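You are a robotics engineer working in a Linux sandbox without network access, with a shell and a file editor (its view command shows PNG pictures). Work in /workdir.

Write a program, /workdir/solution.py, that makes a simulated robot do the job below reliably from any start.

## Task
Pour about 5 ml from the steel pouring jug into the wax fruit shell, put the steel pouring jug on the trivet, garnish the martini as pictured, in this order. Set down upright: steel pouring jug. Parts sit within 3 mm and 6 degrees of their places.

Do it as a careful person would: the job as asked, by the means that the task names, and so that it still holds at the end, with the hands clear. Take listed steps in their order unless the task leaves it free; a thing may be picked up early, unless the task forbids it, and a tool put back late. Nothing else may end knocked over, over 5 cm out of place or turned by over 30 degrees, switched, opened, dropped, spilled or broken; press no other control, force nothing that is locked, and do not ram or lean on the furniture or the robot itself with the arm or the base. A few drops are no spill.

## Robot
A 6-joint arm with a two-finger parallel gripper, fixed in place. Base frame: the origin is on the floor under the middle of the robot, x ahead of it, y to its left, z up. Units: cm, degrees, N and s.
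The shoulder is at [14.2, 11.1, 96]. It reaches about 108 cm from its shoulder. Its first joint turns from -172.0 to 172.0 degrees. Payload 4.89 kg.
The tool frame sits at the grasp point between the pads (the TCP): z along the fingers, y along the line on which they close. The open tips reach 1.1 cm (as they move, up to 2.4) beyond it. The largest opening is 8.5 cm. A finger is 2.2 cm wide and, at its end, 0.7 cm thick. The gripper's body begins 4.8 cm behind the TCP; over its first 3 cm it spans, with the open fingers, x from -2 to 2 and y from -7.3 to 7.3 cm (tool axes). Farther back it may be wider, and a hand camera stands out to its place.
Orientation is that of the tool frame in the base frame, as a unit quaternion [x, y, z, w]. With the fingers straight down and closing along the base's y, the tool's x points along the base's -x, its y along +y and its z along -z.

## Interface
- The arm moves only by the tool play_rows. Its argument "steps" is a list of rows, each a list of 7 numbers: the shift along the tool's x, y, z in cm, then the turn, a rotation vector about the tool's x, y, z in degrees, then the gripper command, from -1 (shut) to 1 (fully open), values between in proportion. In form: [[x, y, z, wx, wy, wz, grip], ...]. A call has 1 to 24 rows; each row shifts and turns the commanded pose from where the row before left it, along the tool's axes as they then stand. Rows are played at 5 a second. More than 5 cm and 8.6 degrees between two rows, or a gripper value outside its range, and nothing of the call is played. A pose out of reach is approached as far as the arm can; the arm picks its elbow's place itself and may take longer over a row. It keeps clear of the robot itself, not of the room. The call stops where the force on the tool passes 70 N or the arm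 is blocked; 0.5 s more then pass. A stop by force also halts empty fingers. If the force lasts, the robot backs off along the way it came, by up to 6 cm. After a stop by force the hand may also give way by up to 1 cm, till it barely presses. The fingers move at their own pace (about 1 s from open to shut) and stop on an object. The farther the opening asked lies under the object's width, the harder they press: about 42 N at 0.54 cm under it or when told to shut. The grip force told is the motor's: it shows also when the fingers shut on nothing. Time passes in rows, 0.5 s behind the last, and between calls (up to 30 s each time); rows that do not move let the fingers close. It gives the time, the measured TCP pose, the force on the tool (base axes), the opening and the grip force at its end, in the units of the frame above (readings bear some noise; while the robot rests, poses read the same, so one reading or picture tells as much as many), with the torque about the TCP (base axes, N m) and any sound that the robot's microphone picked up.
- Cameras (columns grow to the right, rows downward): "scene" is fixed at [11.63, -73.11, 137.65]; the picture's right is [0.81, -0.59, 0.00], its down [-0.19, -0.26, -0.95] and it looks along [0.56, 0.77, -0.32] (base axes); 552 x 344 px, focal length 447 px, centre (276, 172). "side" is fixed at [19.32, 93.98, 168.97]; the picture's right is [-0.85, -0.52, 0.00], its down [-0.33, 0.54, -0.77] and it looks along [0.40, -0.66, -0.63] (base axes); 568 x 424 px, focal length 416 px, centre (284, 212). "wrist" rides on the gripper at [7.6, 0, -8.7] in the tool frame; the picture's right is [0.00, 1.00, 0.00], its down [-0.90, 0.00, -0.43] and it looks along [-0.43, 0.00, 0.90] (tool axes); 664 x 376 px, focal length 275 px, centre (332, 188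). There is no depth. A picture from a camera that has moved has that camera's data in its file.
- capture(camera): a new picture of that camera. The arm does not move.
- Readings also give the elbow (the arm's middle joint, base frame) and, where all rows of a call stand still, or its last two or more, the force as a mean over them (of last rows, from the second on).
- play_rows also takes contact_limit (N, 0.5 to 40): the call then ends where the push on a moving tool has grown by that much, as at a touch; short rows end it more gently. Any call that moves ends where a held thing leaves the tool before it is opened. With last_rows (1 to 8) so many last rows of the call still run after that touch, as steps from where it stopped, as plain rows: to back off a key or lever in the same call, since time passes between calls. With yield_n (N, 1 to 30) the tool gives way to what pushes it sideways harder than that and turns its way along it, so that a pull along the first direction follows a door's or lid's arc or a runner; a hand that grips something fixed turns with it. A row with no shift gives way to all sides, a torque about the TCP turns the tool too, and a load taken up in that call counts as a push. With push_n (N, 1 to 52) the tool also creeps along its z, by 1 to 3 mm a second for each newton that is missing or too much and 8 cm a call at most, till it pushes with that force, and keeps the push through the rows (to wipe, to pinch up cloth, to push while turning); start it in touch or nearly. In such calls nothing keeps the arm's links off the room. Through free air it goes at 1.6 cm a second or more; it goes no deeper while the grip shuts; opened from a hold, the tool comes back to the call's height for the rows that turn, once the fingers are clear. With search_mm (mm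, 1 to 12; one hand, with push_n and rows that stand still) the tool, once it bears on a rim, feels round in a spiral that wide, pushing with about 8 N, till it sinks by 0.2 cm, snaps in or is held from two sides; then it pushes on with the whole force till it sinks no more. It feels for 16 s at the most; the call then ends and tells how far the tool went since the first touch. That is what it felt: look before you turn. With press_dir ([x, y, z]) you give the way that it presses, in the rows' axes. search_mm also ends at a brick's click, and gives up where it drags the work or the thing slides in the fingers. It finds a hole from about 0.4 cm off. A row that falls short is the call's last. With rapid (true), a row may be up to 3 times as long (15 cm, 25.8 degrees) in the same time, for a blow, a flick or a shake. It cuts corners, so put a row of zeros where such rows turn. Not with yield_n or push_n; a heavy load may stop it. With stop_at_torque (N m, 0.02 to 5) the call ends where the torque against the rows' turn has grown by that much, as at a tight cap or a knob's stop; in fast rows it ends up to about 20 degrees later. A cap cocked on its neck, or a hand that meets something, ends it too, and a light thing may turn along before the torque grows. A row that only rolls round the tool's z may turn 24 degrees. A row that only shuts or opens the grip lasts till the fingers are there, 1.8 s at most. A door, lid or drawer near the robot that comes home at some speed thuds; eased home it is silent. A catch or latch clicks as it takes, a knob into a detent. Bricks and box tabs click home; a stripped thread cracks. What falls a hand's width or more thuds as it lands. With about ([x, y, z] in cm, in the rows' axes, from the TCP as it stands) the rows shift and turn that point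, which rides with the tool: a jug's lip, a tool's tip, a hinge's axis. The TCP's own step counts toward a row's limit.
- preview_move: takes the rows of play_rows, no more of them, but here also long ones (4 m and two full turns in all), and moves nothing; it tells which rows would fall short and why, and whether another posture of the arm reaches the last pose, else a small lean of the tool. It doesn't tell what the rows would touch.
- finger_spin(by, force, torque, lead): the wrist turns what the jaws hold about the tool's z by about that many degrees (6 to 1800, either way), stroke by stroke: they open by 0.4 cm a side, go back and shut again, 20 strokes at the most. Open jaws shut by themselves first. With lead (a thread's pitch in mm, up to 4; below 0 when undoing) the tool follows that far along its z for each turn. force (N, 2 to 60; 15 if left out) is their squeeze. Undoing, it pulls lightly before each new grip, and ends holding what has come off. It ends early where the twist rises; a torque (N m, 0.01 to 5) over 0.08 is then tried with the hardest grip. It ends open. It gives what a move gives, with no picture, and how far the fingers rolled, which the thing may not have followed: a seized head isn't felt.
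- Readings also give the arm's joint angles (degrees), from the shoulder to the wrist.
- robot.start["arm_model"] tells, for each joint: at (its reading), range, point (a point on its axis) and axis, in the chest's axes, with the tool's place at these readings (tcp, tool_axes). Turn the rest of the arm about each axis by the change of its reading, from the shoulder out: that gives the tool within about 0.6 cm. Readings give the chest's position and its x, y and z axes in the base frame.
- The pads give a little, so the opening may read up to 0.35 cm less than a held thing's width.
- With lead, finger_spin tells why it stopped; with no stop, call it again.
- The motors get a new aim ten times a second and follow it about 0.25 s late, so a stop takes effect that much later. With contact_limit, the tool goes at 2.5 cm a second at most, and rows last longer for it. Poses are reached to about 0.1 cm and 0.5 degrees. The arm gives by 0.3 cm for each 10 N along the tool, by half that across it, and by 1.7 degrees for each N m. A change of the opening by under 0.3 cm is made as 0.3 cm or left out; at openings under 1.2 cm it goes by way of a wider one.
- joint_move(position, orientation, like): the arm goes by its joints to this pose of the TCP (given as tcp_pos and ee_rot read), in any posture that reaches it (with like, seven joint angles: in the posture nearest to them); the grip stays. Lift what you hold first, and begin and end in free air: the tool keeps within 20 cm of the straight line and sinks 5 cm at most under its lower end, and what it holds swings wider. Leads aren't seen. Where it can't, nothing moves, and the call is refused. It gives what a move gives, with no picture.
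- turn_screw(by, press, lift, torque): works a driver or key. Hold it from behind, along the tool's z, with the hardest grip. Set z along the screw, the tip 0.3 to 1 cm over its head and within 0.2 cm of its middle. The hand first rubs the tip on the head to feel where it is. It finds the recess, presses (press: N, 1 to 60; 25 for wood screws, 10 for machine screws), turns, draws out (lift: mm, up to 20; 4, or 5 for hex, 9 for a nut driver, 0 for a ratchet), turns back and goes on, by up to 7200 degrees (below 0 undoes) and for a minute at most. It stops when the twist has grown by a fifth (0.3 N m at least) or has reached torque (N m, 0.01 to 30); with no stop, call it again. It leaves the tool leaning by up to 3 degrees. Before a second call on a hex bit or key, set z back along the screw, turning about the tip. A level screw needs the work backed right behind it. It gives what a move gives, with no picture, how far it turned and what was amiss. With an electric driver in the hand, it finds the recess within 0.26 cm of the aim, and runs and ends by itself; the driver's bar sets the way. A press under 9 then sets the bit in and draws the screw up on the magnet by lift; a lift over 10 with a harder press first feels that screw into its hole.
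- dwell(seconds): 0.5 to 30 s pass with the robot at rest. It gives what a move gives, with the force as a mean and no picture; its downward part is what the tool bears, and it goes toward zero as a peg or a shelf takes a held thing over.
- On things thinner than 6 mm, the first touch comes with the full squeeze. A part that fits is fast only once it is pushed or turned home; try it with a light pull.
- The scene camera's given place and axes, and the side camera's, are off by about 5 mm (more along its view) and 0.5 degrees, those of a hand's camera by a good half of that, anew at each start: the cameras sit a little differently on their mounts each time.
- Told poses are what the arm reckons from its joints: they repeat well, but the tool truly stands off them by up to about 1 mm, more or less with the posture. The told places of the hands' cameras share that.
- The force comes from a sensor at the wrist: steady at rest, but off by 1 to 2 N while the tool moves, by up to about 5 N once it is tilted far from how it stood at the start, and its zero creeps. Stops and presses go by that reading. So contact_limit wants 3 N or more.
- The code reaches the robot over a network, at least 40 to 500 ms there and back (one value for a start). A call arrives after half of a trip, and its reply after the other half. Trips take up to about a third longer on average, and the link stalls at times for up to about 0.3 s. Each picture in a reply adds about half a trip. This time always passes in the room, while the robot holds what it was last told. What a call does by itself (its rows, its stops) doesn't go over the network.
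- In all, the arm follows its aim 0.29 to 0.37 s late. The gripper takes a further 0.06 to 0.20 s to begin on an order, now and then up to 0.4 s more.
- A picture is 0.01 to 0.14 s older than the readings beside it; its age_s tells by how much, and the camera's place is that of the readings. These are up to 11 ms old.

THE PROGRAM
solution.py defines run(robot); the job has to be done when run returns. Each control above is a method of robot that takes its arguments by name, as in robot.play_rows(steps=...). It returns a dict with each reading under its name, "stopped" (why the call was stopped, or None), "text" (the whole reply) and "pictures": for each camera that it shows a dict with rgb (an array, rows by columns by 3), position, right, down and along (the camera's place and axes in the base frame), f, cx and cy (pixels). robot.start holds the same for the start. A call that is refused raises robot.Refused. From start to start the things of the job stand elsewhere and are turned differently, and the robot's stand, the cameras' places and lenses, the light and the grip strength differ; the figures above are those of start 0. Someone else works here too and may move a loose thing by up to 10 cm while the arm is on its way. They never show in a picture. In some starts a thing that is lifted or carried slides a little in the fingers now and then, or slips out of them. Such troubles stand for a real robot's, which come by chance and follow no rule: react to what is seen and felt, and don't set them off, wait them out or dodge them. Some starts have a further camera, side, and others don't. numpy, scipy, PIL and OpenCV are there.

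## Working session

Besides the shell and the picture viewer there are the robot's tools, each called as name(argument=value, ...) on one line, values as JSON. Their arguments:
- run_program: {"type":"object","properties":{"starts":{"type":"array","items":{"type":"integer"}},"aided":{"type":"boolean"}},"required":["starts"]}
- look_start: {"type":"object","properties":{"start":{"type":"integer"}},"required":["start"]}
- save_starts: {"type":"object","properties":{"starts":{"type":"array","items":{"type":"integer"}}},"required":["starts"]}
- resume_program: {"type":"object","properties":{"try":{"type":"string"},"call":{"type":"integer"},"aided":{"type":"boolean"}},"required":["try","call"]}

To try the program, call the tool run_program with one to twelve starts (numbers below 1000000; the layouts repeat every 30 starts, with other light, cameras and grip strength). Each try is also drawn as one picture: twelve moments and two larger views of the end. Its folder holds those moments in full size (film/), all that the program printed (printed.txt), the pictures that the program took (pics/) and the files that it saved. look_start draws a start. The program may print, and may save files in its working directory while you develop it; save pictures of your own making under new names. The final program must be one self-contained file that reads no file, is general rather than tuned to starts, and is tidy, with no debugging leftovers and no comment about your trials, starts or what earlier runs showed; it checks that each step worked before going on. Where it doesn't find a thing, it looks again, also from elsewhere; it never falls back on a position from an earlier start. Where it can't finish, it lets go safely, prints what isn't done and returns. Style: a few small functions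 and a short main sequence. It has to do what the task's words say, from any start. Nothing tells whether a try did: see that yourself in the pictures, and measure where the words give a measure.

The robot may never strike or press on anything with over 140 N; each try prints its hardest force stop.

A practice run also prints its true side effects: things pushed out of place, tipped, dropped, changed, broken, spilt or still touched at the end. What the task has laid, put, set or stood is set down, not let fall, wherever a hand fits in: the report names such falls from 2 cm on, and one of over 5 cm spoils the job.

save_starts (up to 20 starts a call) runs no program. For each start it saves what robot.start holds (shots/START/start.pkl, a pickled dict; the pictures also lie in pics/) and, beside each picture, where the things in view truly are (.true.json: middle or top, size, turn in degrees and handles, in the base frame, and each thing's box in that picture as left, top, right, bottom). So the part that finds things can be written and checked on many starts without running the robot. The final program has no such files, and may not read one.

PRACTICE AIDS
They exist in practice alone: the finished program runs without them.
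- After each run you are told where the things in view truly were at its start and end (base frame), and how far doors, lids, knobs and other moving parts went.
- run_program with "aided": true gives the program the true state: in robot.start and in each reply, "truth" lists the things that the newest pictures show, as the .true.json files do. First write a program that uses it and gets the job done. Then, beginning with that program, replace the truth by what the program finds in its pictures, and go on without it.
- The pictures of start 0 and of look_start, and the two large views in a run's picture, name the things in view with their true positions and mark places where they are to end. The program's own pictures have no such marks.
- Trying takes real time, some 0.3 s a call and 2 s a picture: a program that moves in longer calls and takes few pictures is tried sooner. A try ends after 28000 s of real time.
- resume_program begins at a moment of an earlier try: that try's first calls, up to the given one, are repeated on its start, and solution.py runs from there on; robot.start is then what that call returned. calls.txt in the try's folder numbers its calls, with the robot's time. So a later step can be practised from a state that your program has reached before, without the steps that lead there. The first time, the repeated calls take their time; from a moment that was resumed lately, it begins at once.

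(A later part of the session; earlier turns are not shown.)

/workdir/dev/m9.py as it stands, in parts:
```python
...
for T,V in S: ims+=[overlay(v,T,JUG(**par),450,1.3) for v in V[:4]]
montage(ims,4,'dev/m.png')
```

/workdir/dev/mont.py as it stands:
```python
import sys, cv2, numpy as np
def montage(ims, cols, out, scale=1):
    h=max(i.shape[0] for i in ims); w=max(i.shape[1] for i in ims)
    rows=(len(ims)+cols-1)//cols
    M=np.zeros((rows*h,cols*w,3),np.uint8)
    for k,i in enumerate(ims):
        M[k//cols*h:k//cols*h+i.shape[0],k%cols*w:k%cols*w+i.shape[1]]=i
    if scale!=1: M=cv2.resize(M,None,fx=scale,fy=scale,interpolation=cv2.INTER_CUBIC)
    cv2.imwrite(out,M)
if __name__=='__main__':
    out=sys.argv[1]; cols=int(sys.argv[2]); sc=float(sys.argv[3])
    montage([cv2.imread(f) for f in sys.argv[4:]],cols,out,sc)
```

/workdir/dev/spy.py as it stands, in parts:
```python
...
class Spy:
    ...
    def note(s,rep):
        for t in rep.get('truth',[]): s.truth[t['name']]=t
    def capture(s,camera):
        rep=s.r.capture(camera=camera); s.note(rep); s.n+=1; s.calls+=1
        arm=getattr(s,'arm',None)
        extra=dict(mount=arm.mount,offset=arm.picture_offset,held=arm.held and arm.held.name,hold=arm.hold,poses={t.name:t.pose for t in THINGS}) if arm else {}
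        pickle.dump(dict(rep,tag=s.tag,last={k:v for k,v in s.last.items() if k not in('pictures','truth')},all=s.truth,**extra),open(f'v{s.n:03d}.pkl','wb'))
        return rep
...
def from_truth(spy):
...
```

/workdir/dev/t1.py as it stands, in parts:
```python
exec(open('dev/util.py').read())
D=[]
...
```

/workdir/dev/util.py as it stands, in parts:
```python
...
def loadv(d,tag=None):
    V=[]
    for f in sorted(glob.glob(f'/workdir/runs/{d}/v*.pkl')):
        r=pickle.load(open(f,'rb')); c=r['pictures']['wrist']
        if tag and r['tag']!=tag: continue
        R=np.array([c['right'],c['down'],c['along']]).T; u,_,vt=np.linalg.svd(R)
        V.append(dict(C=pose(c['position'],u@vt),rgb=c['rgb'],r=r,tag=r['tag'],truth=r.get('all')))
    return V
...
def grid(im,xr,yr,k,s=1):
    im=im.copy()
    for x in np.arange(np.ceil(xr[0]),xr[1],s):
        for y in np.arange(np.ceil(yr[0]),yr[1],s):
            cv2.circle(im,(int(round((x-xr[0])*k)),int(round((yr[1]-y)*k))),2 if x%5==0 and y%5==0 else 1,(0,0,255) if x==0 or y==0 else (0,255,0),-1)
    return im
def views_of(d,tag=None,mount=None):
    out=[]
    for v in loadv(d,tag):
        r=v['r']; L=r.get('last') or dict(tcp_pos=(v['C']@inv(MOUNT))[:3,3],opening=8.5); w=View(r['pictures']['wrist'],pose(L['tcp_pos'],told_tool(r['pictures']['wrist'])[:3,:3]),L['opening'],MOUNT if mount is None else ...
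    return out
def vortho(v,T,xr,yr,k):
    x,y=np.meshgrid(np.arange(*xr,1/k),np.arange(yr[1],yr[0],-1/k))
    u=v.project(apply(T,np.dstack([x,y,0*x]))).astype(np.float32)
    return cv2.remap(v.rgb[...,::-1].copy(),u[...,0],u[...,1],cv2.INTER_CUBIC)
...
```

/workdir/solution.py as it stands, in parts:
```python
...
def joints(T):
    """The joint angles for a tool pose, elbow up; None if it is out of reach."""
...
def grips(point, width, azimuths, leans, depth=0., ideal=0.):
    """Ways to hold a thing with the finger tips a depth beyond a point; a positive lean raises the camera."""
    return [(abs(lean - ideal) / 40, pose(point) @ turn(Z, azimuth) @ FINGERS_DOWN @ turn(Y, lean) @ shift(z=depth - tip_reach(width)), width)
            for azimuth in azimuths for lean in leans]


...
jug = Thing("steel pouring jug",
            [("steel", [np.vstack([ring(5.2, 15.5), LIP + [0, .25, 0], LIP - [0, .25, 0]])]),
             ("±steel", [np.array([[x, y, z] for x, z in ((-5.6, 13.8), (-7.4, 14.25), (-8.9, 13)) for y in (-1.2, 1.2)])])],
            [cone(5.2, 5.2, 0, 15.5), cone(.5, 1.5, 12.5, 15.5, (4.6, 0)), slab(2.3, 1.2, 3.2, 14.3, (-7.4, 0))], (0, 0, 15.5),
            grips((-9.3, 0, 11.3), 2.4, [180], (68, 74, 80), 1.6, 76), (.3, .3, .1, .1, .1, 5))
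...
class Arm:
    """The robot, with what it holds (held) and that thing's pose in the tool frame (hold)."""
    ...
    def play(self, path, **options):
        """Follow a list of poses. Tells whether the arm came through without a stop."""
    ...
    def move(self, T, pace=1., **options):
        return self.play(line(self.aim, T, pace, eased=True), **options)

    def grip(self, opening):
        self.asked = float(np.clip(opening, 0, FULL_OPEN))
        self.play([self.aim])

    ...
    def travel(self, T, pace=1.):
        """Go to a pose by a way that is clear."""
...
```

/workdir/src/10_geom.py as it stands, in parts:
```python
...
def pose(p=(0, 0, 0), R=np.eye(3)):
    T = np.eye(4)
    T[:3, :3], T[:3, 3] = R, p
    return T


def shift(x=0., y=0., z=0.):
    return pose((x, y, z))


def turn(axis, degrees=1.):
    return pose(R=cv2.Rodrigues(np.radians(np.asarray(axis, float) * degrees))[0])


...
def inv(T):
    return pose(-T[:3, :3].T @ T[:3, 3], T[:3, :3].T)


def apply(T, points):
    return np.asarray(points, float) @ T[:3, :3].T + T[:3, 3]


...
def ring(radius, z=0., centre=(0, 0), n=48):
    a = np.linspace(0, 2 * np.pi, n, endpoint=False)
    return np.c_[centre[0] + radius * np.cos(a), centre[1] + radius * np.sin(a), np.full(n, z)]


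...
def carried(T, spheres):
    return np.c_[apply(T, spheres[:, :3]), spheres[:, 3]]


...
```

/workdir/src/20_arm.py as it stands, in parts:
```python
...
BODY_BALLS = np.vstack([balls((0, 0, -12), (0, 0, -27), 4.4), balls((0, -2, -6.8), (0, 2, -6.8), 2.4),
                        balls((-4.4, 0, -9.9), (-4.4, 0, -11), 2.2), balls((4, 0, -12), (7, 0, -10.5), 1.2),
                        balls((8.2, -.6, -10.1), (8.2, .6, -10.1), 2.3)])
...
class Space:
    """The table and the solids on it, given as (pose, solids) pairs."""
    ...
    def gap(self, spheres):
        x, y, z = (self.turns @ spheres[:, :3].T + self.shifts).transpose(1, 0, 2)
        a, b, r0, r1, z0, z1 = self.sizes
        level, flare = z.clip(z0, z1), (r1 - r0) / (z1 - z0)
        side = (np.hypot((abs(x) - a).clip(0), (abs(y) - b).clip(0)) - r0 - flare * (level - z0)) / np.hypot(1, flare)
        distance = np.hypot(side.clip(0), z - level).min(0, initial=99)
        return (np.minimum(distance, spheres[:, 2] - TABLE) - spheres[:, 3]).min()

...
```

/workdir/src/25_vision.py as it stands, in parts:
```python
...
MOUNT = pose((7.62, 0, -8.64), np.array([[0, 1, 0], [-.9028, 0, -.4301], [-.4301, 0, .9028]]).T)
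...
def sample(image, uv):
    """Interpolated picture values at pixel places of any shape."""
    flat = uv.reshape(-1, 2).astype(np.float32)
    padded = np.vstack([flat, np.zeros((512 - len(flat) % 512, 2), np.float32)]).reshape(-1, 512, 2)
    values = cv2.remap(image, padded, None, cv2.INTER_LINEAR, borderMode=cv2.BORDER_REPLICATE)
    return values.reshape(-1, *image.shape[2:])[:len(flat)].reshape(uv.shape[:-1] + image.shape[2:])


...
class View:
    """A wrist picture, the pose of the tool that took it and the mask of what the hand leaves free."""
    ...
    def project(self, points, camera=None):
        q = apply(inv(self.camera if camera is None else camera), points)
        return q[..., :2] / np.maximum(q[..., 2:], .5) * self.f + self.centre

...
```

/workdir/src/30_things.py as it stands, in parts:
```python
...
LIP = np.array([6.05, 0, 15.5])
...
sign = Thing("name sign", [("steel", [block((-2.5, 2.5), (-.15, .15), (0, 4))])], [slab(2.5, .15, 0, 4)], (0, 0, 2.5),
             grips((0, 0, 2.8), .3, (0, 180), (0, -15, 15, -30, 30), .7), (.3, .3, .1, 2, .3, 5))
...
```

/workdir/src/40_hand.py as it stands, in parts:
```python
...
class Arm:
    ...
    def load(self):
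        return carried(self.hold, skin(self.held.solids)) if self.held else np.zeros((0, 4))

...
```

run_program(starts=[14,28], aided=true)

```text
start 14: the program ran to its end; ended at 127 s after 128 calls; force stops 1, the hardest at 70 N; side effects: pot tipped; spilled 58 ml or g; something was spilt; picture: runs/009_start14/film.png
truly, at the start (base frame, cm): steel pouring jug middle [62.1, -17.2, 97.8], turned 61.0 degrees; wax fruit shell middle [61.9, -2.6, 91.1], turned -104.0 degrees; trivet top [81.5, -34.5, 91.8], turned -90.0 degrees; serving board middle [60.2, 19.1, 90.9], turned -66.0 degrees; martini candle middle [71.7, 60.1, 99.9], turned -1.0 degrees; shot glass candle middle [64.6, 41.1, 95.6], turned -14.0 degrees; wax cream swirl middle [59.5, 47.8, 92.4], turned -90.0 degrees; name sign middle [52.8, 42.4, 92.4], turned -90.0 degrees; wax jasmine blossom middle [62.3, 62.9, 91.0], turned 18.0 degrees; wax lime slice middle [54.2, 57.9, 92.4], turned -90.0 degrees; striped wax straw middle [69.8, 40.6, 94.2], turned -90.0 degrees
truly, at the end (base frame, cm): steel pouring jug middle [97.6, -12.0, 94.2], turned -174.0 degrees; wax fruit shell middle [61.9, -2.6, 91.1], turned -104.0 degrees; trivet top [81.5, -34.5, 91.8], turned -90.0 degrees; serving board middle [60.2, 19.1, 90.9], turned -66.0 degrees; martini candle middle [71.7, 60.1, 99.9], turned -1.0 degrees; shot glass candle middle [64.6, 41.1, 95.6], turned -14.0 degrees; wax cream swirl middle [59.5, 47.8, 92.4], turned -90.0 degrees; name sign middle [52.8, 42.4, 92.4], turned -90.0 degrees; wax jasmine blossom middle [62.3, 62.9, 91.0], turned 18.0 degrees; wax lime slice middle [54.2, 57.9, 92.4], turned -90.0 degrees; striped wax straw middle [69.8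, 40.6, 94.2], turned -90.0 degrees; waxy teaspoon middle [82.1, -2.5, 90.7], turned -1.0 degrees; martini leaflet middle [86.3, 30.1, 103.3], turned -93.0 degrees; trivet middle [81.5, -34.5, 90.9], turned -90.0 degrees
truly, parts that move: hot plate dial turns from 0 (shut) to 240 (open) degrees: 0 at the start, 0 to 0 on the way, 0 at the end
0.08, 0.01] o=2.2 g=30.7
81.0 81.02 0.00 t=73.8 F=[-0.5, 0.0, -3.5] M=[0.08, -0.09, 0.02] o=2.2 g=30.9
81.5 81.46 0.00 t=75.3 F=[-0.8, -1.0, -3.4] M=[0.22, -0.12, 0.0] o=2.2 g=30.7
82.0 81.99 0.00 t=76.9 F=[0.2, -0.6, -3.5] M=[0.17, 0.01, -0.01] o=2.2 g=30.9
82.5 82.52 0.00 t=78.4 F=[0.2, -0.4, -3.6] M=[0.14, 0.0, -0.03] o=2.2 g=30.5
83.0 83.23 0.00 t=80.0 F=[-0.1, -0.4, -3.1] M=[0.14, -0.02, 0.0] o=2.2 g=31.0
83.5 83.54 0.00 t=81.6 F=[-0.1, -0.8, -3.6] M=[0.2, -0.02, -0.02] o=2.2 g=30.6
84.0 84.06 0.00 t=83.2 F=[-0.2, -0.5, -3.0] M=[0.18, -0.03, -0.02] o=2.2 g=30.7
84.5 84.40 0.00 t=84.7 F=[0.0, -0.2, -3.0] M=[0.12, -0.02, 0.0] o=2.2 g=30.6
85.0 84.93 0.00 t=86.3 F=[-0.1, 0.1, -3.7] M=[0.06, -0.01, 0.01] o=2.2 g=30.8
85.5 85.31 0.00 t=87.8 F=[0.3, 0.1, -3.0] M=[0.1, 0.01, -0.01] o=2.2 g=30.9
86.0 86.13 0.00 t=89.4 F=[-0.1, 0.1, -3.0] M=[0.1, -0.01, 0.0] o=2.2 g=30.8
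86.5 86.32 0.00 t=91.0 F=[0.4, -0.6, -3.3] M=[0.19, 0.04, -0.05] o=2.2 g=30.9
87.0 86.84 0.00 t=92.5 F=[-0.2, -0.5, -2.8] M=[0.19, -0.06, 0.0] o=2.2 g=31.0
87.5 87.67 0.00 t=94.1 F=[0.3, -0.1, -3.8] M=[0.1, 0.01, -0.01] o=2.2 g=30.6
88.0 88.05 0.00 t=95.7 F=[0.2, -0.4, -3.3] M=[0.16, -0.02, -0.02] o=2.2 g=31.1
88.5 88.39 0.00 t=97.2 F=[0.3, -0.3, -3.5] M=[0.15, 0.01, -0.01] o=2.2 g=30.9
0.00 t=98.5 F=[0.3, -0.5, -3.5] M=[0.18, 0.0, -0.02] o=2.2 g=31.0
0.00 t=99.7 F=[0.1, -0.3, -3.5] M=[0.14, -0.02, -0.01] o=2.2 g=30.7
0.00 t=101.0 F=[0.1, -0.5, -3.6] M=[0.18, -0.02, -0.01] o=2.2 g=30.8
0.00 t=102.2 F=[0.2, -0.6, -3.6] M=[0.19, -0.01, -0.02] o=2.2 g=30.9
0.00 t=103.5 F=[0.2, -0.5, -3.6] M=[0.17, 0.0, -0.01] o=2.2 g=30.7
t=109.2 F=[0.2, 1.0, -3.5] M=[-0.17, 0.12, -0.02] o=2.2 g=30.7
{'name': 'steel pouring jug', 'centre': [57.8, -11.4, 101.2], 'size': [14.8, 10.4, 15.5], 'yaw': 49.0, 'tilt': 53, 'foot_top_z': [90.2, 112.2], 'handles': [[55.8, -13.2, 108.3]]} {'name': 'wax fruit shell', 'centre': [61.9, -2.6, 91.1], 'size': [4.3, 4.3, 2.1], 'yaw': -104.0, 'tilt': 0, 'foot_top_z': [90.0, 92.1]}
t=113.2 F=[1.4, 2.7, -1.5] M=[-0.5, 0.35, -0.05] o=2.09 g=21.7
stopped in row 4: the force on the tool changed by as much as was asked; the commanded pose now lies on the row's line, as far along as the tool got 2.3963642315851104 t=118.9 F=[-0.8, 1.4, -0.5] M=[-0.16, 0.36, -0.22] o=2.09 g=22.1
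{'name': 'wax fruit shell', 'centre': [61.9, -2.6, 91.1], 'size': [4.3, 4.3, 2.1], 'yaw': -104.0, 'tilt': 0, 'foot_top_z': [90.0, 92.1]} t=127.1 F=[0.6, 0.0, 0.4] M=[0.02, 0.1, -0.01] o=4.45 g=0.1 419.86732387542725

start 28: the program crashed; ended at 109 s after 117 calls; force stops 0; side effects: pot is still touched; picture: runs/009_start28/film.png
truly, at the start (base frame, cm): steel pouring jug middle [62.8, -11.7, 97.8], turned 12.0 degrees; wax fruit shell middle [61.7, 2.6, 91.1], turned -73.0 degrees; trivet top [81.5, -34.5, 91.8], turned -90.0 degrees; serving board middle [58.0, 22.5, 90.9], turned -89.0 degrees; martini candle middle [63.6, 52.2, 99.9], turned 132.0 degrees; shot glass candle middle [63.2, 40.5, 95.6], turned -138.0 degrees; wax cream swirl middle [48.5, 38.3, 92.4], turned -167.0 degrees; name sign middle [51.6, 42.4, 92.4], turned -86.0 degrees; wax jasmine blossom middle [47.1, 61.8, 91.0], turned -144.0 degrees; wax lime slice middle [52.0, 58.0, 92.4], turned -86.0 degrees; striped wax straw middle [68.7, 41.6, 94.2], turned -86.0 degrees
truly, at the end (base frame, cm): steel pouring jug middle [48.9, -1.1, 100.1], turned 11.0 degrees; wax fruit shell middle [61.7, 2.6, 91.1], turned -73.0 degrees; trivet top [81.5, -34.5, 91.8], turned -90.0 degrees; serving board middle [58.0, 22.5, 90.9], turned -89.0 degrees; martini candle middle [63.6, 52.2, 99.9], turned 132.0 degrees; shot glass candle middle [63.2, 40.5, 95.6], turned -138.0 degrees; wax cream swirl middle [48.5, 38.3, 92.4], turned -167.0 degrees; name sign middle [51.6, 42.4, 92.4], turned -86.0 degrees; wax jasmine blossom middle [47.1, 61.8, 91.0], turned -144.0 degrees; wax lime slice middle [52.0, 58.0, 92.4], turned -86.0 degrees; striped wax straw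 middle [68.7, 41.6, 94.2], turned -86.0 degrees; waxy teaspoon middle [82.1, -2.5, 90.7], turned -1.0 degrees
4] M=[-0.31, -0.23, 0.11] o=2.2 g=26.8
82.0 81.87 0.00 t=73.5 F=[-0.2, 1.8, -3.5] M=[-0.2, -0.1, 0.08] o=2.2 g=26.8
82.5 82.43 0.00 t=75.0 F=[-0.5, 2.0, -3.3] M=[-0.23, -0.15, 0.09] o=2.2 g=26.9
83.0 82.92 0.00 t=76.4 F=[-0.8, 2.5, -2.9] M=[-0.3, -0.18, 0.12] o=2.2 g=26.6
83.5 83.46 0.00 t=77.9 F=[-0.9, 2.0, -3.8] M=[-0.23, -0.17, 0.1] o=2.2 g=26.5
84.0 84.03 0.00 t=79.4 F=[-0.8, 1.6, -3.8] M=[-0.18, -0.15, 0.09] o=2.2 g=27.4
84.5 84.43 0.00 t=80.9 F=[-1.0, 2.1, -3.2] M=[-0.24, -0.21, 0.12] o=2.2 g=27.0
85.0 84.98 0.00 t=82.3 F=[-0.3, 2.7, -4.3] M=[-0.34, -0.07, 0.13] o=2.2 g=27.4
85.5 85.38 0.00 t=83.8 F=[-1.5, 2.6, -3.4] M=[-0.31, -0.24, 0.16] o=2.2 g=26.6
86.0 85.94 0.00 t=85.4 F=[-0.3, 1.8, -3.3] M=[-0.2, -0.1, 0.11] o=2.2 g=26.6
86.5 86.52 0.00 t=86.9 F=[-0.5, 2.2, -3.4] M=[-0.26, -0.11, 0.13] o=2.2 g=26.8
87.0 86.90 0.00 t=88.4 F=[-0.1, 2.5, -3.3] M=[-0.3, -0.08, 0.14] o=2.2 g=26.9
87.5 87.44 0.00 t=89.9 F=[-0.7, 2.6, -2.5] M=[-0.29, -0.18, 0.16] o=2.2 g=27.2
88.0 88.15 0.00 t=91.4 F=[-0.3, 2.0, -2.8] M=[-0.22, -0.11, 0.12] o=2.2 g=26.8
88.5 88.43 0.00 t=92.9 F=[-1.2, 2.5, -2.4] M=[-0.26, -0.26, 0.16] o=2.2 g=27.1
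0.00 t=94.2 F=[-1.3, 2.4, -2.8] M=[-0.26, -0.25, 0.15] o=2.2 g=26.6
0.00 t=95.5 F=[-1.1, 2.8, -2.2] M=[-0.3, -0.25, 0.17] o=2.2 g=26.8
0.00 t=96.8 F=[-1.0, 2.4, -2.4] M=[-0.26, -0.22, 0.15] o=2.2 g=26.9
0.00 t=98.1 F=[-1.0, 2.5, -2.3] M=[-0.26, -0.23, 0.15] o=2.2 g=26.2
0.00 t=99.4 F=[-0.9, 2.6, -2.3] M=[-0.28, -0.22, 0.15] o=2.2 g=27.3
t=105.1 F=[0.8, -0.1, -4.4] M=[0.0, 0.21, 0.01] o=2.2 g=27.2
{'name': 'steel pouring jug', 'centre': [53.2, 0.2, 101.0], 'size': [14.8, 10.4, 15.5], 'yaw': 14.0, 'tilt': 46, 'foot_top_z': [90.2, 111.8], 'handles': [[49.9, -0.5, 107.8]]} {'name': 'wax fruit shell', 'centre': [61.7, 2.6, 91.1], 'size': [4.3, 4.3, 2.1], 'yaw': -73.0, 'tilt': 0, 'foot_top_z': [90.0, 92.1]}
t=109.0 F=[-6.8, -6.4, 25.4] M=[0.5, 0.1, 0.81] o=1.96 g=19.1
Traceback (most recent call last):
  File "solution.py", line 639, in run
    arm.travel(shift(z=3)@T,.6); arm.move(shift(z=-.5)@T,.2,contact_limit=5); print(arm.reading['stopped'],arm.tool[2,3]-T[2,3],F())
    ~~~~~~~~~~^^^^^^^^^^^^^^^^^
  File "solution.py", line 511, in travel
    raise Trouble("no clear way for the arm")
<run_path>.Trouble: no clear way for the arm
```

```bash
cd /workdir && head -14 runs/009_start14/printed.txt | cut -c1-260; head -12 runs/009_start28/printed.txt | cut -c1-260; cat > dev/show.py <<'E'
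exec(open('dev/util.py').read())
d=sys.argv[1]; ids=[int(a) for a in sys.argv[2].split(',')]; cols=int(sys.argv[3]); sc=float(sys.argv[4])
ims=[]
for i in ids:
    r=pickle.load(open(f'runs/{d}/v{i:03d}.pkl','rb')); im=list(r['pictures'].values())[0]['rgb'][...,::-1].copy(); cv2.putText(im,f"{i} {r['tag']}",(5,18),0,.6,(0,0,255),2); ims.append(im)
montage(ims,cols,'dev/m.png',sc)
E
python dev/show.py 009_start14 8,9,10,11,12,35 3 .85
```

```text
wax fruit shell [-0.12  0.12 -0.01 -0.01  0.01 -0.  ] 0.6084588270025395 t=5.6 F=[-1.2, -0.2, 0.0] M=[0.0, -0.14, 0.05] o=8.51 g=0.0
steel pouring jug [ 0.11 -0.13  0.04 -0.02 -0.02  0.03] 0.5898319747144402 t=11.7 F=[0.0, 0.3, 0.2] M=[-0.06, 0.0, -0.01] o=8.51 g=0.1
[np.float64(0.9657142857142798), np.float64(0.9657142857142798), np.float64(-1.3331796958336897)]
t=24.7 F=[0.5, 3.4, 3.4] M=[-0.48, 0.23, -0.14] o=4.45 g=0.0
t=26.3 F=[0.6, 3.6, 3.7] M=[-0.45, 0.16, -0.14] o=2.2 g=31.2
t=29.8 F=[1.0, 4.5, 1.2] M=[-0.6, 0.27, -0.16] o=2.2 g=30.9
{'name': 'steel pouring jug', 'centre': [61.2, -18.9, 99.6], 'size': [14.8, 10.4, 15.5], 'yaw': 61.0, 'tilt': 20, 'foot_top_z': [89.8, 109.4], 'handles': [[58.3, -24.1, 104.1]]}
61.03258287446093 {0: -9.0, 15: 0.9, 30: 0.9, 45: 0.9, 60: 0.9, 75: 0.9, 90: 0.9, 105: 0.9, 120: -9.0, 135: -9.0, 150: -9.0, 165: -9.0, 180: -9.0, 195: -9.0, 210: -9.0, 225: -9.0, 240: 0.0, 255: 0.0, 270: 0.0, 285: 0.0, 300: 0.0, 315: 0.0, 330: 0.9, 345: -9.0}
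t=39.4 F=[-0.1, -0.1, -3.1] M=[0.04, 0.02, 0.01] o=2.2 g=30.8
{'name': 'steel pouring jug', 'centre': [57.3, -12.4, 100.9], 'size': [14.8, 10.4, 15.5], 'yaw': 44.0, 'tilt': 64, 'foot_top_z': [90.3, 111.6], 'handles': [[55.9, -13.0, 108.3]]} {'name': 'wax fruit shell', 'centre': [61.9, -2.6, 91.1], 'size': [4.3, 4.3, 2.1]
66.0 66.12 0.00 t=41.0 F=[-0.5, 0.0, -3.4] M=[0.02, -0.05, 0.0] o=2.2 g=30.7
68.0 67.89 0.00 t=42.5 F=[-0.1, 0.1, -3.6] M=[0.03, 0.01, -0.01] o=2.2 g=30.7
70.0 69.86 0.00 t=44.1 F=[-0.9, -0.2, -3.1] M=[0.07, -0.12, -0.01] o=2.2 g=31.4
72.0 72.14 0.00 t=45.6 F=[-0.1, 0.7, -3.2] M=[-0.04, 0.01, -0.01] o=2.2 g=30.7
wax fruit shell [ 0.01  0.07  0.11 -0.    0.01  0.  ] 0.6479444322326491 t=6.1 F=[0.9, -1.0, -0.2] M=[0.12, 0.13, 0.01] o=8.5 g=0.0
steel pouring jug [ 0.03 -0.    0.11 -0.01 -0.01 -0.61] 0.6023909448596992 t=12.5 F=[0.4, -0.1, -0.1] M=[0.02, 0.08, 0.01] o=8.5 g=0.0
[np.float64(0.9657142857142833), np.float64(0.9657142857142869), np.float64(-0.8563890553106885)]
t=22.5 F=[2.6, -6.4, -2.0] M=[0.43, -0.13, 0.87] o=4.44 g=0.0
t=24.0 F=[1.9, -6.4, -1.9] M=[0.47, -0.09, 0.92] o=2.2 g=27.1
t=27.5 F=[2.2, -6.4, -1.1] M=[0.44, -0.09, 0.85] o=2.2 g=26.8
{'name': 'steel pouring jug', 'centre': [60.8, -12.1, 99.6], 'size': [14.8, 10.4, 15.5], 'yaw': 11.0, 'tilt': 20, 'foot_top_z': [89.7, 109.5], 'handles': [[55.0, -13.2, 104.2]]}
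11.390079816637538 {0: -9.0, 15: 0.8, 30: 0.8, 45: 0.8, 60: 0.8, 75: 0.8, 90: 0.8, 105: 0.8, 120: 0.8, 135: -9.0, 150: -9.0, 165: -9.0, 180: -9.0, 195: -9.0, 210: -9.0, 225: -9.0, 240: 0.0, 255: 0.0, 270: 0.0, 285: 0.0, 300: 0.0, 315: 0.0, 330: 0.0, 345: -9.0}
t=37.5 F=[-0.2, -0.2, -3.6] M=[0.08, -0.08, 0.0] o=2.2 g=26.8
{'name': 'steel pouring jug', 'centre': [50.6, -0.7, 100.9], 'size': [14.8, 10.4, 15.5], 'yaw': 10.0, 'tilt': 69, 'foot_top_z': [91.0, 110.8], 'handles': [[50.1, -0.5, 108.4]]} {'name': 'wax fruit shell', 'centre': [61.7, 2.6, 91.1], 'size': [4.3, 4.3, 2.1], '
66.0 65.87 0.00 t=38.9 F=[0.5, 0.7, -3.6] M=[-0.06, 0.02, 0.01] o=2.2 g=26.6
68.0 68.21 0.00 t=40.4 F=[-0.4, 0.6, -3.4] M=[-0.04, -0.11, 0.0] o=2.2 g=26.8
```

View /workdir/dev/m.png

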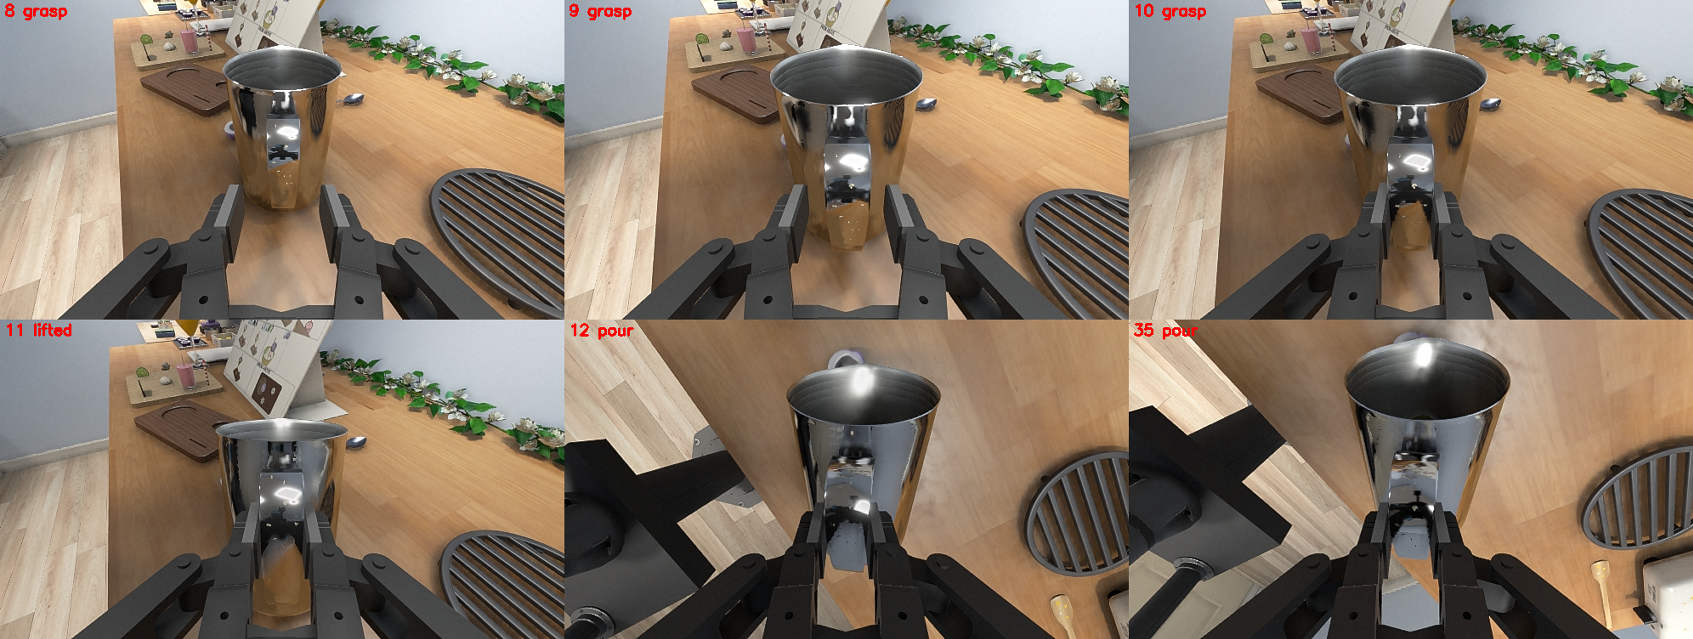

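```bash
cd /workdir && cat > dev/m10.py <<'E'
exec(open('dev/util.py').read())
mounts=pickle.load(open('dev/mounts.pkl','rb'))
ims=[];n='steel pouring jug'
for d,ks in (('007_start24',(2,3)),('007_start19',(2,3))):
    V=views_of(d,n,mounts[d]); t=V[0].truth[n]
    T=pose([*t['centre'][:2],90])@turn(Z,t['yaw'])@shift(2.15)
    for k in ks:
        v=V[k]; c=apply(inv(T),v.camera[:3,3]); print(c)
        ims.append(grid(vortho(v,T@shift(y=1.2*np.sign(c[1]))@turn(X,90),(-11,-3),(1,17),50),(-11,-3),(1,17),50))
montage(ims,4,'dev/m.png')
E
python dev/m10.py; grep -n truth -c runs/009_start14/calls.txt; head -5 runs/009_start14/calls.txt | cut -c1-200
```

```text
[  0.982 -19.285  24.811]
[ 4.642 18.038 24.79 ]
[  3.744 -14.175  43.171]
[-5.782 19.588 42.144]
0
1 0.1 s capture
2 2.9 s play_rows
3 3.0 s capture
4 4.2 s play_rows
5 4.4 s capture
```

View /workdir/dev/m.png

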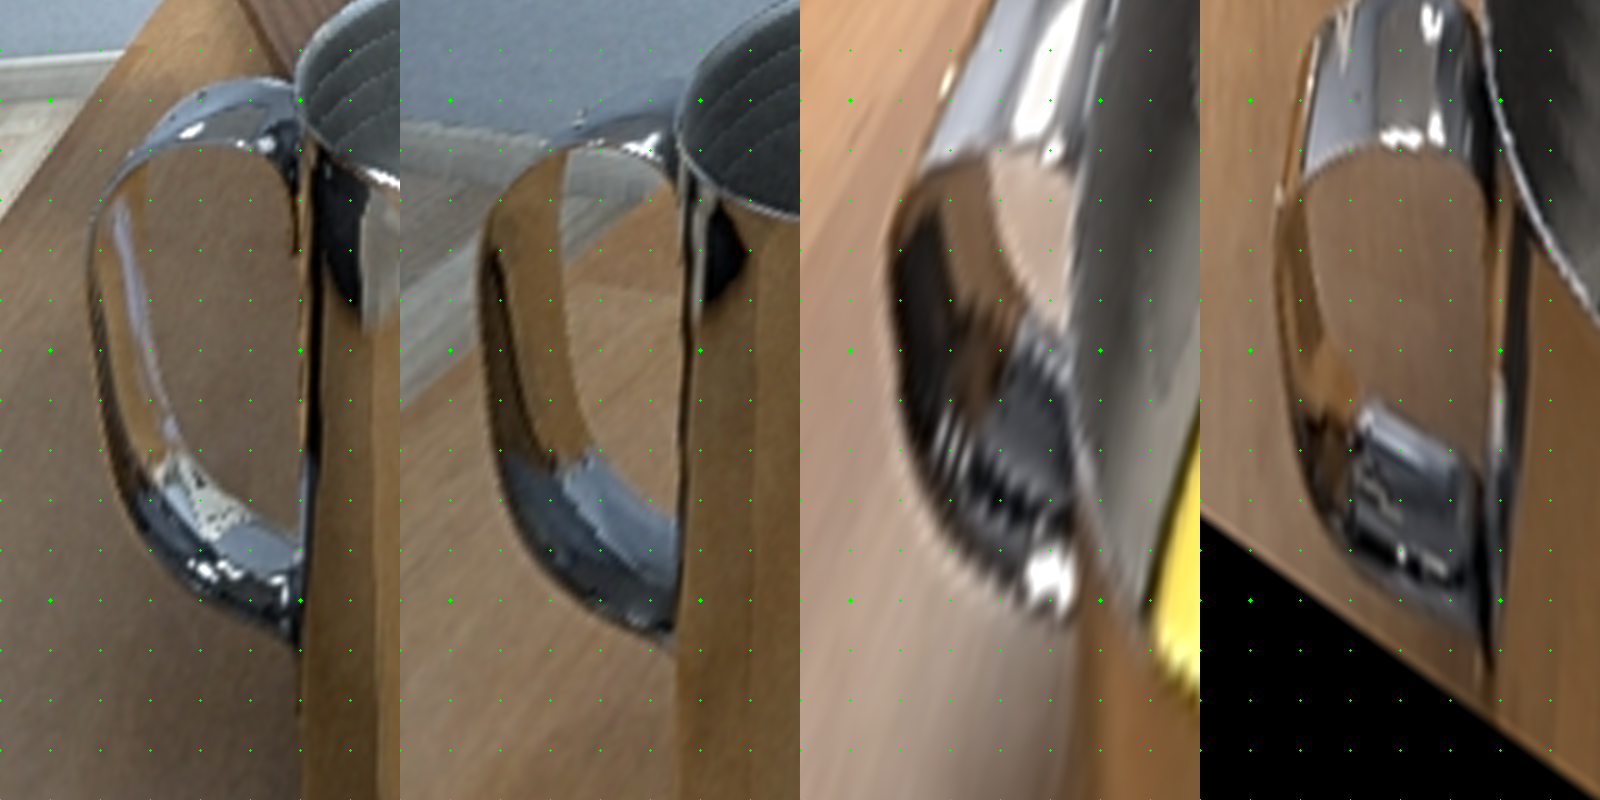

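```bash
cd /workdir && cat > dev/e3.py <<'E'
def run(robot):
    spy=Spy(robot); arm=Arm(spy); spy.arm=arm
    if len(spy.truth)<11: spy.capture('scene')
    from_truth(spy); spy.capture('scene')
    def F(): r=arm.reading; return f"t={r['time_s']} F={r['force']} o={r['opening']} g={r['gripper_force']}"
    for name,pt,w,az,L,dep in (('arc70',(-7.7,0,13.4),2.2,180,70,1.8),('arc55',(-7.8,0,13.2),2.2,180,55,1.9),('arc75',(-7.6,0,13.9),2.2,180,75,1.8),('deep70',(-9.3,0,12.3),2.2,180,70,3.3),('wall45',(-8.6,0,13.3),2.2,180,45,3.55),('top0',(-7.3,0,14),2.2,180,0,1.6),('top0b',(-8.8,0,13),2.2,180,0,3.3),('rim',(0,5.1,15.5),.2,180,0,2.5)):
        from_truth(spy); P=jug.pose; c,G,w=grips(pt,w,[az],[L],dep)[0]
        if joints(P@G) is None: print(name,'unreachable'); continue
        arm.grip(4.4); arm.travel(P@G@shift(z=-5)); arm.move(P@G,.5); arm.grip(0); A=arm.aim; o=[]
        for h in (.5,1.5,3):
            arm.move(shift(z=h)@A,.2); t=spy.truth[jug.name]; o.append((t['tilt'],round(t['centre'][2]-97.75-h,2)))
        arm.note(spy.dwell(seconds=3)); t=spy.truth[jug.name]; o.append((t['tilt'],round(t['centre'][2]-97.75-h,2)))
        print(name,o,F())
        if t['tilt']<3:
            arm.play([shift(z=z)@A for z in (5,3,5,3,5,3,3)]); t=spy.truth[jug.name]; print('   shaken',t['tilt'],t['centre'][2]-97.75-3)
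        arm.move(shift(z=.05)@A,.2); arm.grip(4.4); arm.move(arm.aim@shift(z=-5))
    print(time.time()-spy.t0)
E
cat src/[1-8]*.py dev/spy.py dev/e3.py > solution.py; (sleep 100; top -b -n 2 -d 5 | tail -15 | head -14; ps aux --sort=-%cpu | head -5 | cut -c1-200) > /tmp/top.txt 2>&1 &
```

```text
(no output)
```

run_program(starts=[28], aided=true)

```text
start 28: the program ran to its end; ended at 141 s after 90 calls; force stops 0; side effects: none; picture: runs/010_start28/film.png
truly, at the start (base frame, cm): steel pouring jug middle [62.8, -11.7, 97.8], turned 12.0 degrees; wax fruit shell middle [61.7, 2.6, 91.1], turned -73.0 degrees; trivet top [81.5, -34.5, 91.8], turned -90.0 degrees; serving board middle [58.0, 22.5, 90.9], turned -89.0 degrees; martini candle middle [63.6, 52.2, 99.9], turned 132.0 degrees; shot glass candle middle [63.2, 40.5, 95.6], turned -138.0 degrees; wax cream swirl middle [48.5, 38.3, 92.4], turned -167.0 degrees; name sign middle [51.6, 42.4, 92.4], turned -86.0 degrees; wax jasmine blossom middle [47.1, 61.8, 91.0], turned -144.0 degrees; wax lime slice middle [52.0, 58.0, 92.4], turned -86.0 degrees; striped wax straw middle [68.7, 41.6, 94.2], turned -86.0 degrees
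truly, at the end (base frame, cm): steel pouring jug middle [59.0, -12.0, 97.8], turned 9.0 degrees; wax fruit shell middle [61.7, 2.6, 91.1], turned -73.0 degrees; trivet top [81.5, -34.5, 91.8], turned -90.0 degrees; serving board middle [58.0, 22.5, 90.9], turned -89.0 degrees; martini candle middle [63.6, 52.2, 99.9], turned 132.0 degrees; shot glass candle middle [63.2, 40.5, 95.6], turned -138.0 degrees; wax cream swirl middle [48.5, 38.3, 92.4], turned -167.0 degrees; name sign middle [51.6, 42.4, 92.4], turned -86.0 degrees; wax jasmine blossom middle [47.1, 61.8, 91.0], turned -144.0 degrees; wax lime slice middle [52.0, 58.0, 92.4], turned -86.0 degrees; striped wax straw middle [68.7, 41.6, 94.2], turned -86.0 degrees; waxy teaspoon middle [82.1, -2.5, 90.7], turned -1.0 degrees; trivet middle [81.5, -34.5, 90.9], turned -90.0 degrees
arc70 [(2, -0.25), (9, -0.55), (22, -1.05), (22, -1.05)] t=17.1 F=[2.8, -6.5, -5.4] o=2.42 g=26.8
arc55 [(2, -0.25), (6, -0.45), (6, -0.45), (6, -0.55)] t=33.8 F=[2.4, -5.4, -5.4] o=2.31 g=26.1
arc75 [(2, -0.25), (9, -0.55), (22, -1.05), (22, -1.05)] t=50.7 F=[2.1, -6.7, -4.2] o=2.42 g=27.0
deep70 [(2, -0.25), (7, -0.75), (15, -1.55), (15, -1.55)] t=66.6 F=[2.8, -6.2, -4.0] o=2.2 g=26.8
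wall45 [(2, -0.25), (8, -0.65), (8, -0.65), (8, -0.65)] t=84.2 F=[1.6, -4.1, -5.2] o=2.27 g=27.1
top0 [(2, -0.25), (9, -0.55), (22, -1.05), (22, -1.05)] t=101.2 F=[-0.6, 1.0, -3.1] o=2.34 g=26.9
top0b [(2, -0.25), (7, -0.75), (15, -1.55), (15, -1.55)] t=117.3 F=[-0.2, 1.1, -3.6] o=2.2 g=26.5
rim [(1, -0.25), (1, -0.15), (1, -0.15), (1, -0.15)] t=134.7 F=[0.2, 1.2, -4.4] o=0.38 g=23.9
   shaken 1 -0.15000000000000568
254.03641510009766
```

```bash
cat /tmp/top.txt
```

```text
 2157 root      20   0       0      0      0 I   0.0   0.0   0:00.00 kworker/0+
 2257 root      20   0       0      0      0 I   0.0   0.0   0:00.16 kworker/1+
 2262 root      20   0       0      0      0 I   0.0   0.0   0:00.00 kworker/1+
 2272 root      20   0       0      0      0 I   0.0   0.0   0:00.00 kworker/u+
 2273 root      20   0       0      0      0 I   0.0   0.0   0:00.00 kworker/u+
 2283 root      20   0       0      0      0 I   0.0   0.0   0:00.05 kworker/0+
 2444 agent     20   0    5708   2512   1564 S   0.0   0.1   0:00.00 bash
 2459 agent     20   0   18960  15256   8768 S   0.0   0.4   0:00.22 python3.13
 2460 agent     20   0    5260   4216   3708 S   0.0   0.1   0:00.00 sh
 2461 agent     20   0    7696   3280   2900 S   0.0   0.1   0:00.00 timeout
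 2462 agent     20   0  425968 103084  53400 S   0.0   2.5   0:00.86 python3.13
 2463 agent     20   0    8452   5732   3460 R   0.0   0.1   0:00.00 top
 2464 agent     20   0    7696   3188   2792 S   0.0   0.1   0:00.00 tail
 2465 agent     20   0    7696   3264   2876 S   0.0   0.1   0:00.00 head
USER       PID %CPU %MEM    VSZ   RSS TTY      STAT START   TIME COMMAND
root         1  0.4  0.3  66336 13788 ?        S<Ll 09:43   0:21 /process_api --firecracker-init --addr 0.0.0.0:2024 --max-ws-buffer-size 32768 --block-local-connections --log-vsock-port 5002 --contro
root       651  0.4  0.0      0     0 ?        I    09:43   0:20 [kdamond.0]
```

```bash
cd /workdir && cat > dev/t2.py <<'E'
exec(open('dev/util.py').read())
pic=dict(rgb=np.zeros((376,664,3),np.uint8),f=275.,cx=332,cy=188)
out=[]
for az in (60,90,110,120,130,140,145,150):
  for flip in (0,180):
    for L in (-45,-30,-15,0,15,30,45):
      for depth in (2.5,):
        pt=apply(turn(Z,az),[5.1,0,15.5]); G=grips(pt,.3,[az+90+flip],[L],depth)[0][1]
        J=shift(-.3,0,93.1)@turn(Y,80)@pose(-LIP); T=J@G
        v=View(pic,T,.3,MOUNT); uv=v.project(ring(1.4,92)); fr=sample(v.free,uv).mean()*((uv>0)&(uv<[664,376])).all()
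        d=v.camera[:3,3]-[0,0,92]
        com=apply(J,[-.5,0,6.5])-apply(J,pt-[0,0,1.2]); tq=np.cross(com,[0,0,-.035])@T[:3,1]
        if fr>.9: print(az,flip,L,'uv',uv.mean(0).round(),'cam',d.round(1),'elev %.0f'%np.degrees(np.arcsin(d[2]/np.linalg.norm(d))),'twist %.2f'%tq,'tool z',T[:3,2].round(2),'tcp z %.1f'%T[2,3],'gap %.1f'%Space([(J,jug.solids)]).gap(carried(T,BODY_BALLS)))
E
python dev/t2.py
```

```text
60 0 -15 uv [394. 130.] cam [ 6.7 -0.4 -2.5] elev -21 twist 0.24 tool z [-0.99  0.13  0.05] tcp z 96.6 gap -3.7
60 0 0 uv [383. 108.] cam [ 8.6  0.6 -0.5] elev -3 twist 0.24 tool z [-0.98  0.   -0.17] tcp z 96.5 gap -1.3
60 0 15 uv [374. 105.] cam [9.9 1.8 1.9] elev 11 twist 0.24 tool z [-0.91 -0.13 -0.39] tcp z 96.5 gap 1.4
60 0 30 uv [368. 114.] cam [10.5  3.2  4.5] elev 22 twist 0.24 tool z [-0.78 -0.25 -0.58] tcp z 96.5 gap 3.4
60 0 45 uv [363. 130.] cam [10.2  4.7  7.1] elev 32 twist 0.24 tool z [-0.59 -0.35 -0.73] tcp z 96.5 gap 2.3
90 0 -15 uv [561.  92.] cam [ 6.5  5.1 -1.3] elev -9 twist 0.27 tool z [-1.    0.    0.09] tcp z 99.1 gap -2.3
90 0 0 uv [514.  73.] cam [8.4 5.1 1. ] elev 6 twist 0.27 tool z [-0.98  0.   -0.17] tcp z 99.0 gap 0.4
90 0 15 uv [480.  76.] cam [9.6 5.1 3.8] elev 19 twist 0.27 tool z [-0.91 -0.   -0.42] tcp z 99.0 gap 3.5
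90 0 30 uv [455.  91.] cam [10.1  5.1  6.7] elev 31 twist 0.27 tool z [-0.77 -0.   -0.64] tcp z 99.0 gap 3.4
90 0 45 uv [438. 112.] cam [9.8 5.1 9.7] elev 41 twist 0.27 tool z [-0.57 -0.   -0.82] tcp z 99.0 gap 2.3
110 0 0 uv [596.  89.] cam [8.  7.4 3.2] elev 16 twist 0.26 tool z [-0.98 -0.   -0.17] tcp z 100.8 gap 2.4
110 0 15 uv [549.  89.] cam [9.2 6.6 5.8] elev 27 twist 0.26 tool z [-0.91  0.09 -0.41] tcp z 100.7 gap 4.1
110 0 30 uv [515. 101.] cam [9.7 5.6 8.6] elev 37 twist 0.26 tool z [-0.77  0.17 -0.61] tcp z 100.7 gap 3.4
110 0 45 uv [491. 120.] cam [ 9.5  4.6 11.3] elev 47 twist 0.26 tool z [-0.58  0.24 -0.78] tcp z 100.7 gap 2.3
120 0 15 uv [580. 105.] cam [9.  7.  6.9] elev 31 twist 0.24 tool z [-0.91  0.13 -0.39] tcp z 101.5 gap 4.1
120 0 30 uv [544. 114.] cam [9.6 5.6 9.5] elev 41 twist 0.24 tool z [-0.78  0.25 -0.58] tcp z 101.5 gap 3.4
120 0 45 uv [517. 130.] cam [ 9.4  4.1 12.1] elev 50 twist 0.24 tool z [-0.59  0.35 -0.73] tcp z 101.5 gap 2.3
130 0 15 uv [605. 126.] cam [8.8 7.2 8.2] elev 36 twist 0.21 tool z [-0.92  0.17 -0.36] tcp z 102.2 gap 4.1
130 0 30 uv [570. 131.] cam [ 9.4  5.4 10.5] elev 44 twist 0.21 tool z [-0.79  0.32 -0.53] tcp z 102.2 gap 3.4
130 0 45 uv [543. 143.] cam [ 9.2  3.5 12.7] elev 52 twist 0.21 tool z [-0.6   0.45 -0.66] tcp z 102.2 gap 2.3
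140 0 30 uv [593. 153.] cam [ 9.3  5.1 11.4] elev 47 twist 0.17 tool z [-0.8   0.38 -0.47] tcp z 102.9 gap 3.4
140 0 45 uv [568. 161.] cam [ 9.1  2.8 13.3] elev 54 twist 0.17 tool z [-0.62  0.54 -0.57] tcp z 102.8 gap 2.3
140 180 -45 uv [140. 275.] cam [-2.7 -5.5 18.2] elev 72 twist -0.17 tool z [-0.62  0.54 -0.57] tcp z 102.8 gap 2.3
145 0 30 uv [604. 165.] cam [ 9.2  4.8 11.8] elev 49 twist 0.16 tool z [-0.8   0.41 -0.43] tcp z 103.1 gap 3.4
145 0 45 uv [580. 171.] cam [ 9.1  2.4 13.5] elev 55 twist 0.16 tool z [-0.63  0.58 -0.52] tcp z 103.1 gap 2.3
145 180 -45 uv [126. 275.] cam [-2.6 -6.4 17.7] elev 69 twist -0.16 tool z [-0.63  0.58 -0.52] tcp z 103.1 gap 2.3
145 180 -30 uv [119. 296.] cam [ 0.4 -6.  17.9] elev 72 twist -0.16 tool z [-0.8   0.41 -0.43] tcp z 103.1 gap 3.4
150 0 30 uv [613. 178.] cam [ 9.1  4.6 12.2] elev 50 twist 0.14 tool z [-0.81  0.43 -0.4 ] tcp z 103.4 gap 3.4
150 0 45 uv [591. 183.] cam [ 9.1  2.  13.7] elev 56 twist 0.14 tool z [-0.63  0.61 -0.47] tcp z 103.4 gap 2.3
150 180 -45 uv [113. 274.] cam [-2.5 -7.3 17.1] elev 66 twist -0.14 tool z [-0.63  0.61 -0.47] tcp z 103.4 gap 2.3
150 180 -30 uv [106. 294.] cam [ 0.5 -6.9 17.4] elev 68 twist -0.14 tool z [-0.81  0.43 -0.4 ] tcp z 103.4 gap 3.4
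150 180 -15 uv [ 94. 313.] cam [ 3.2 -5.7 17.2] elev 69 twist -0.14 tool z [-0.93  0.22 -0.3 ] tcp z 103.4 gap 4.1
```

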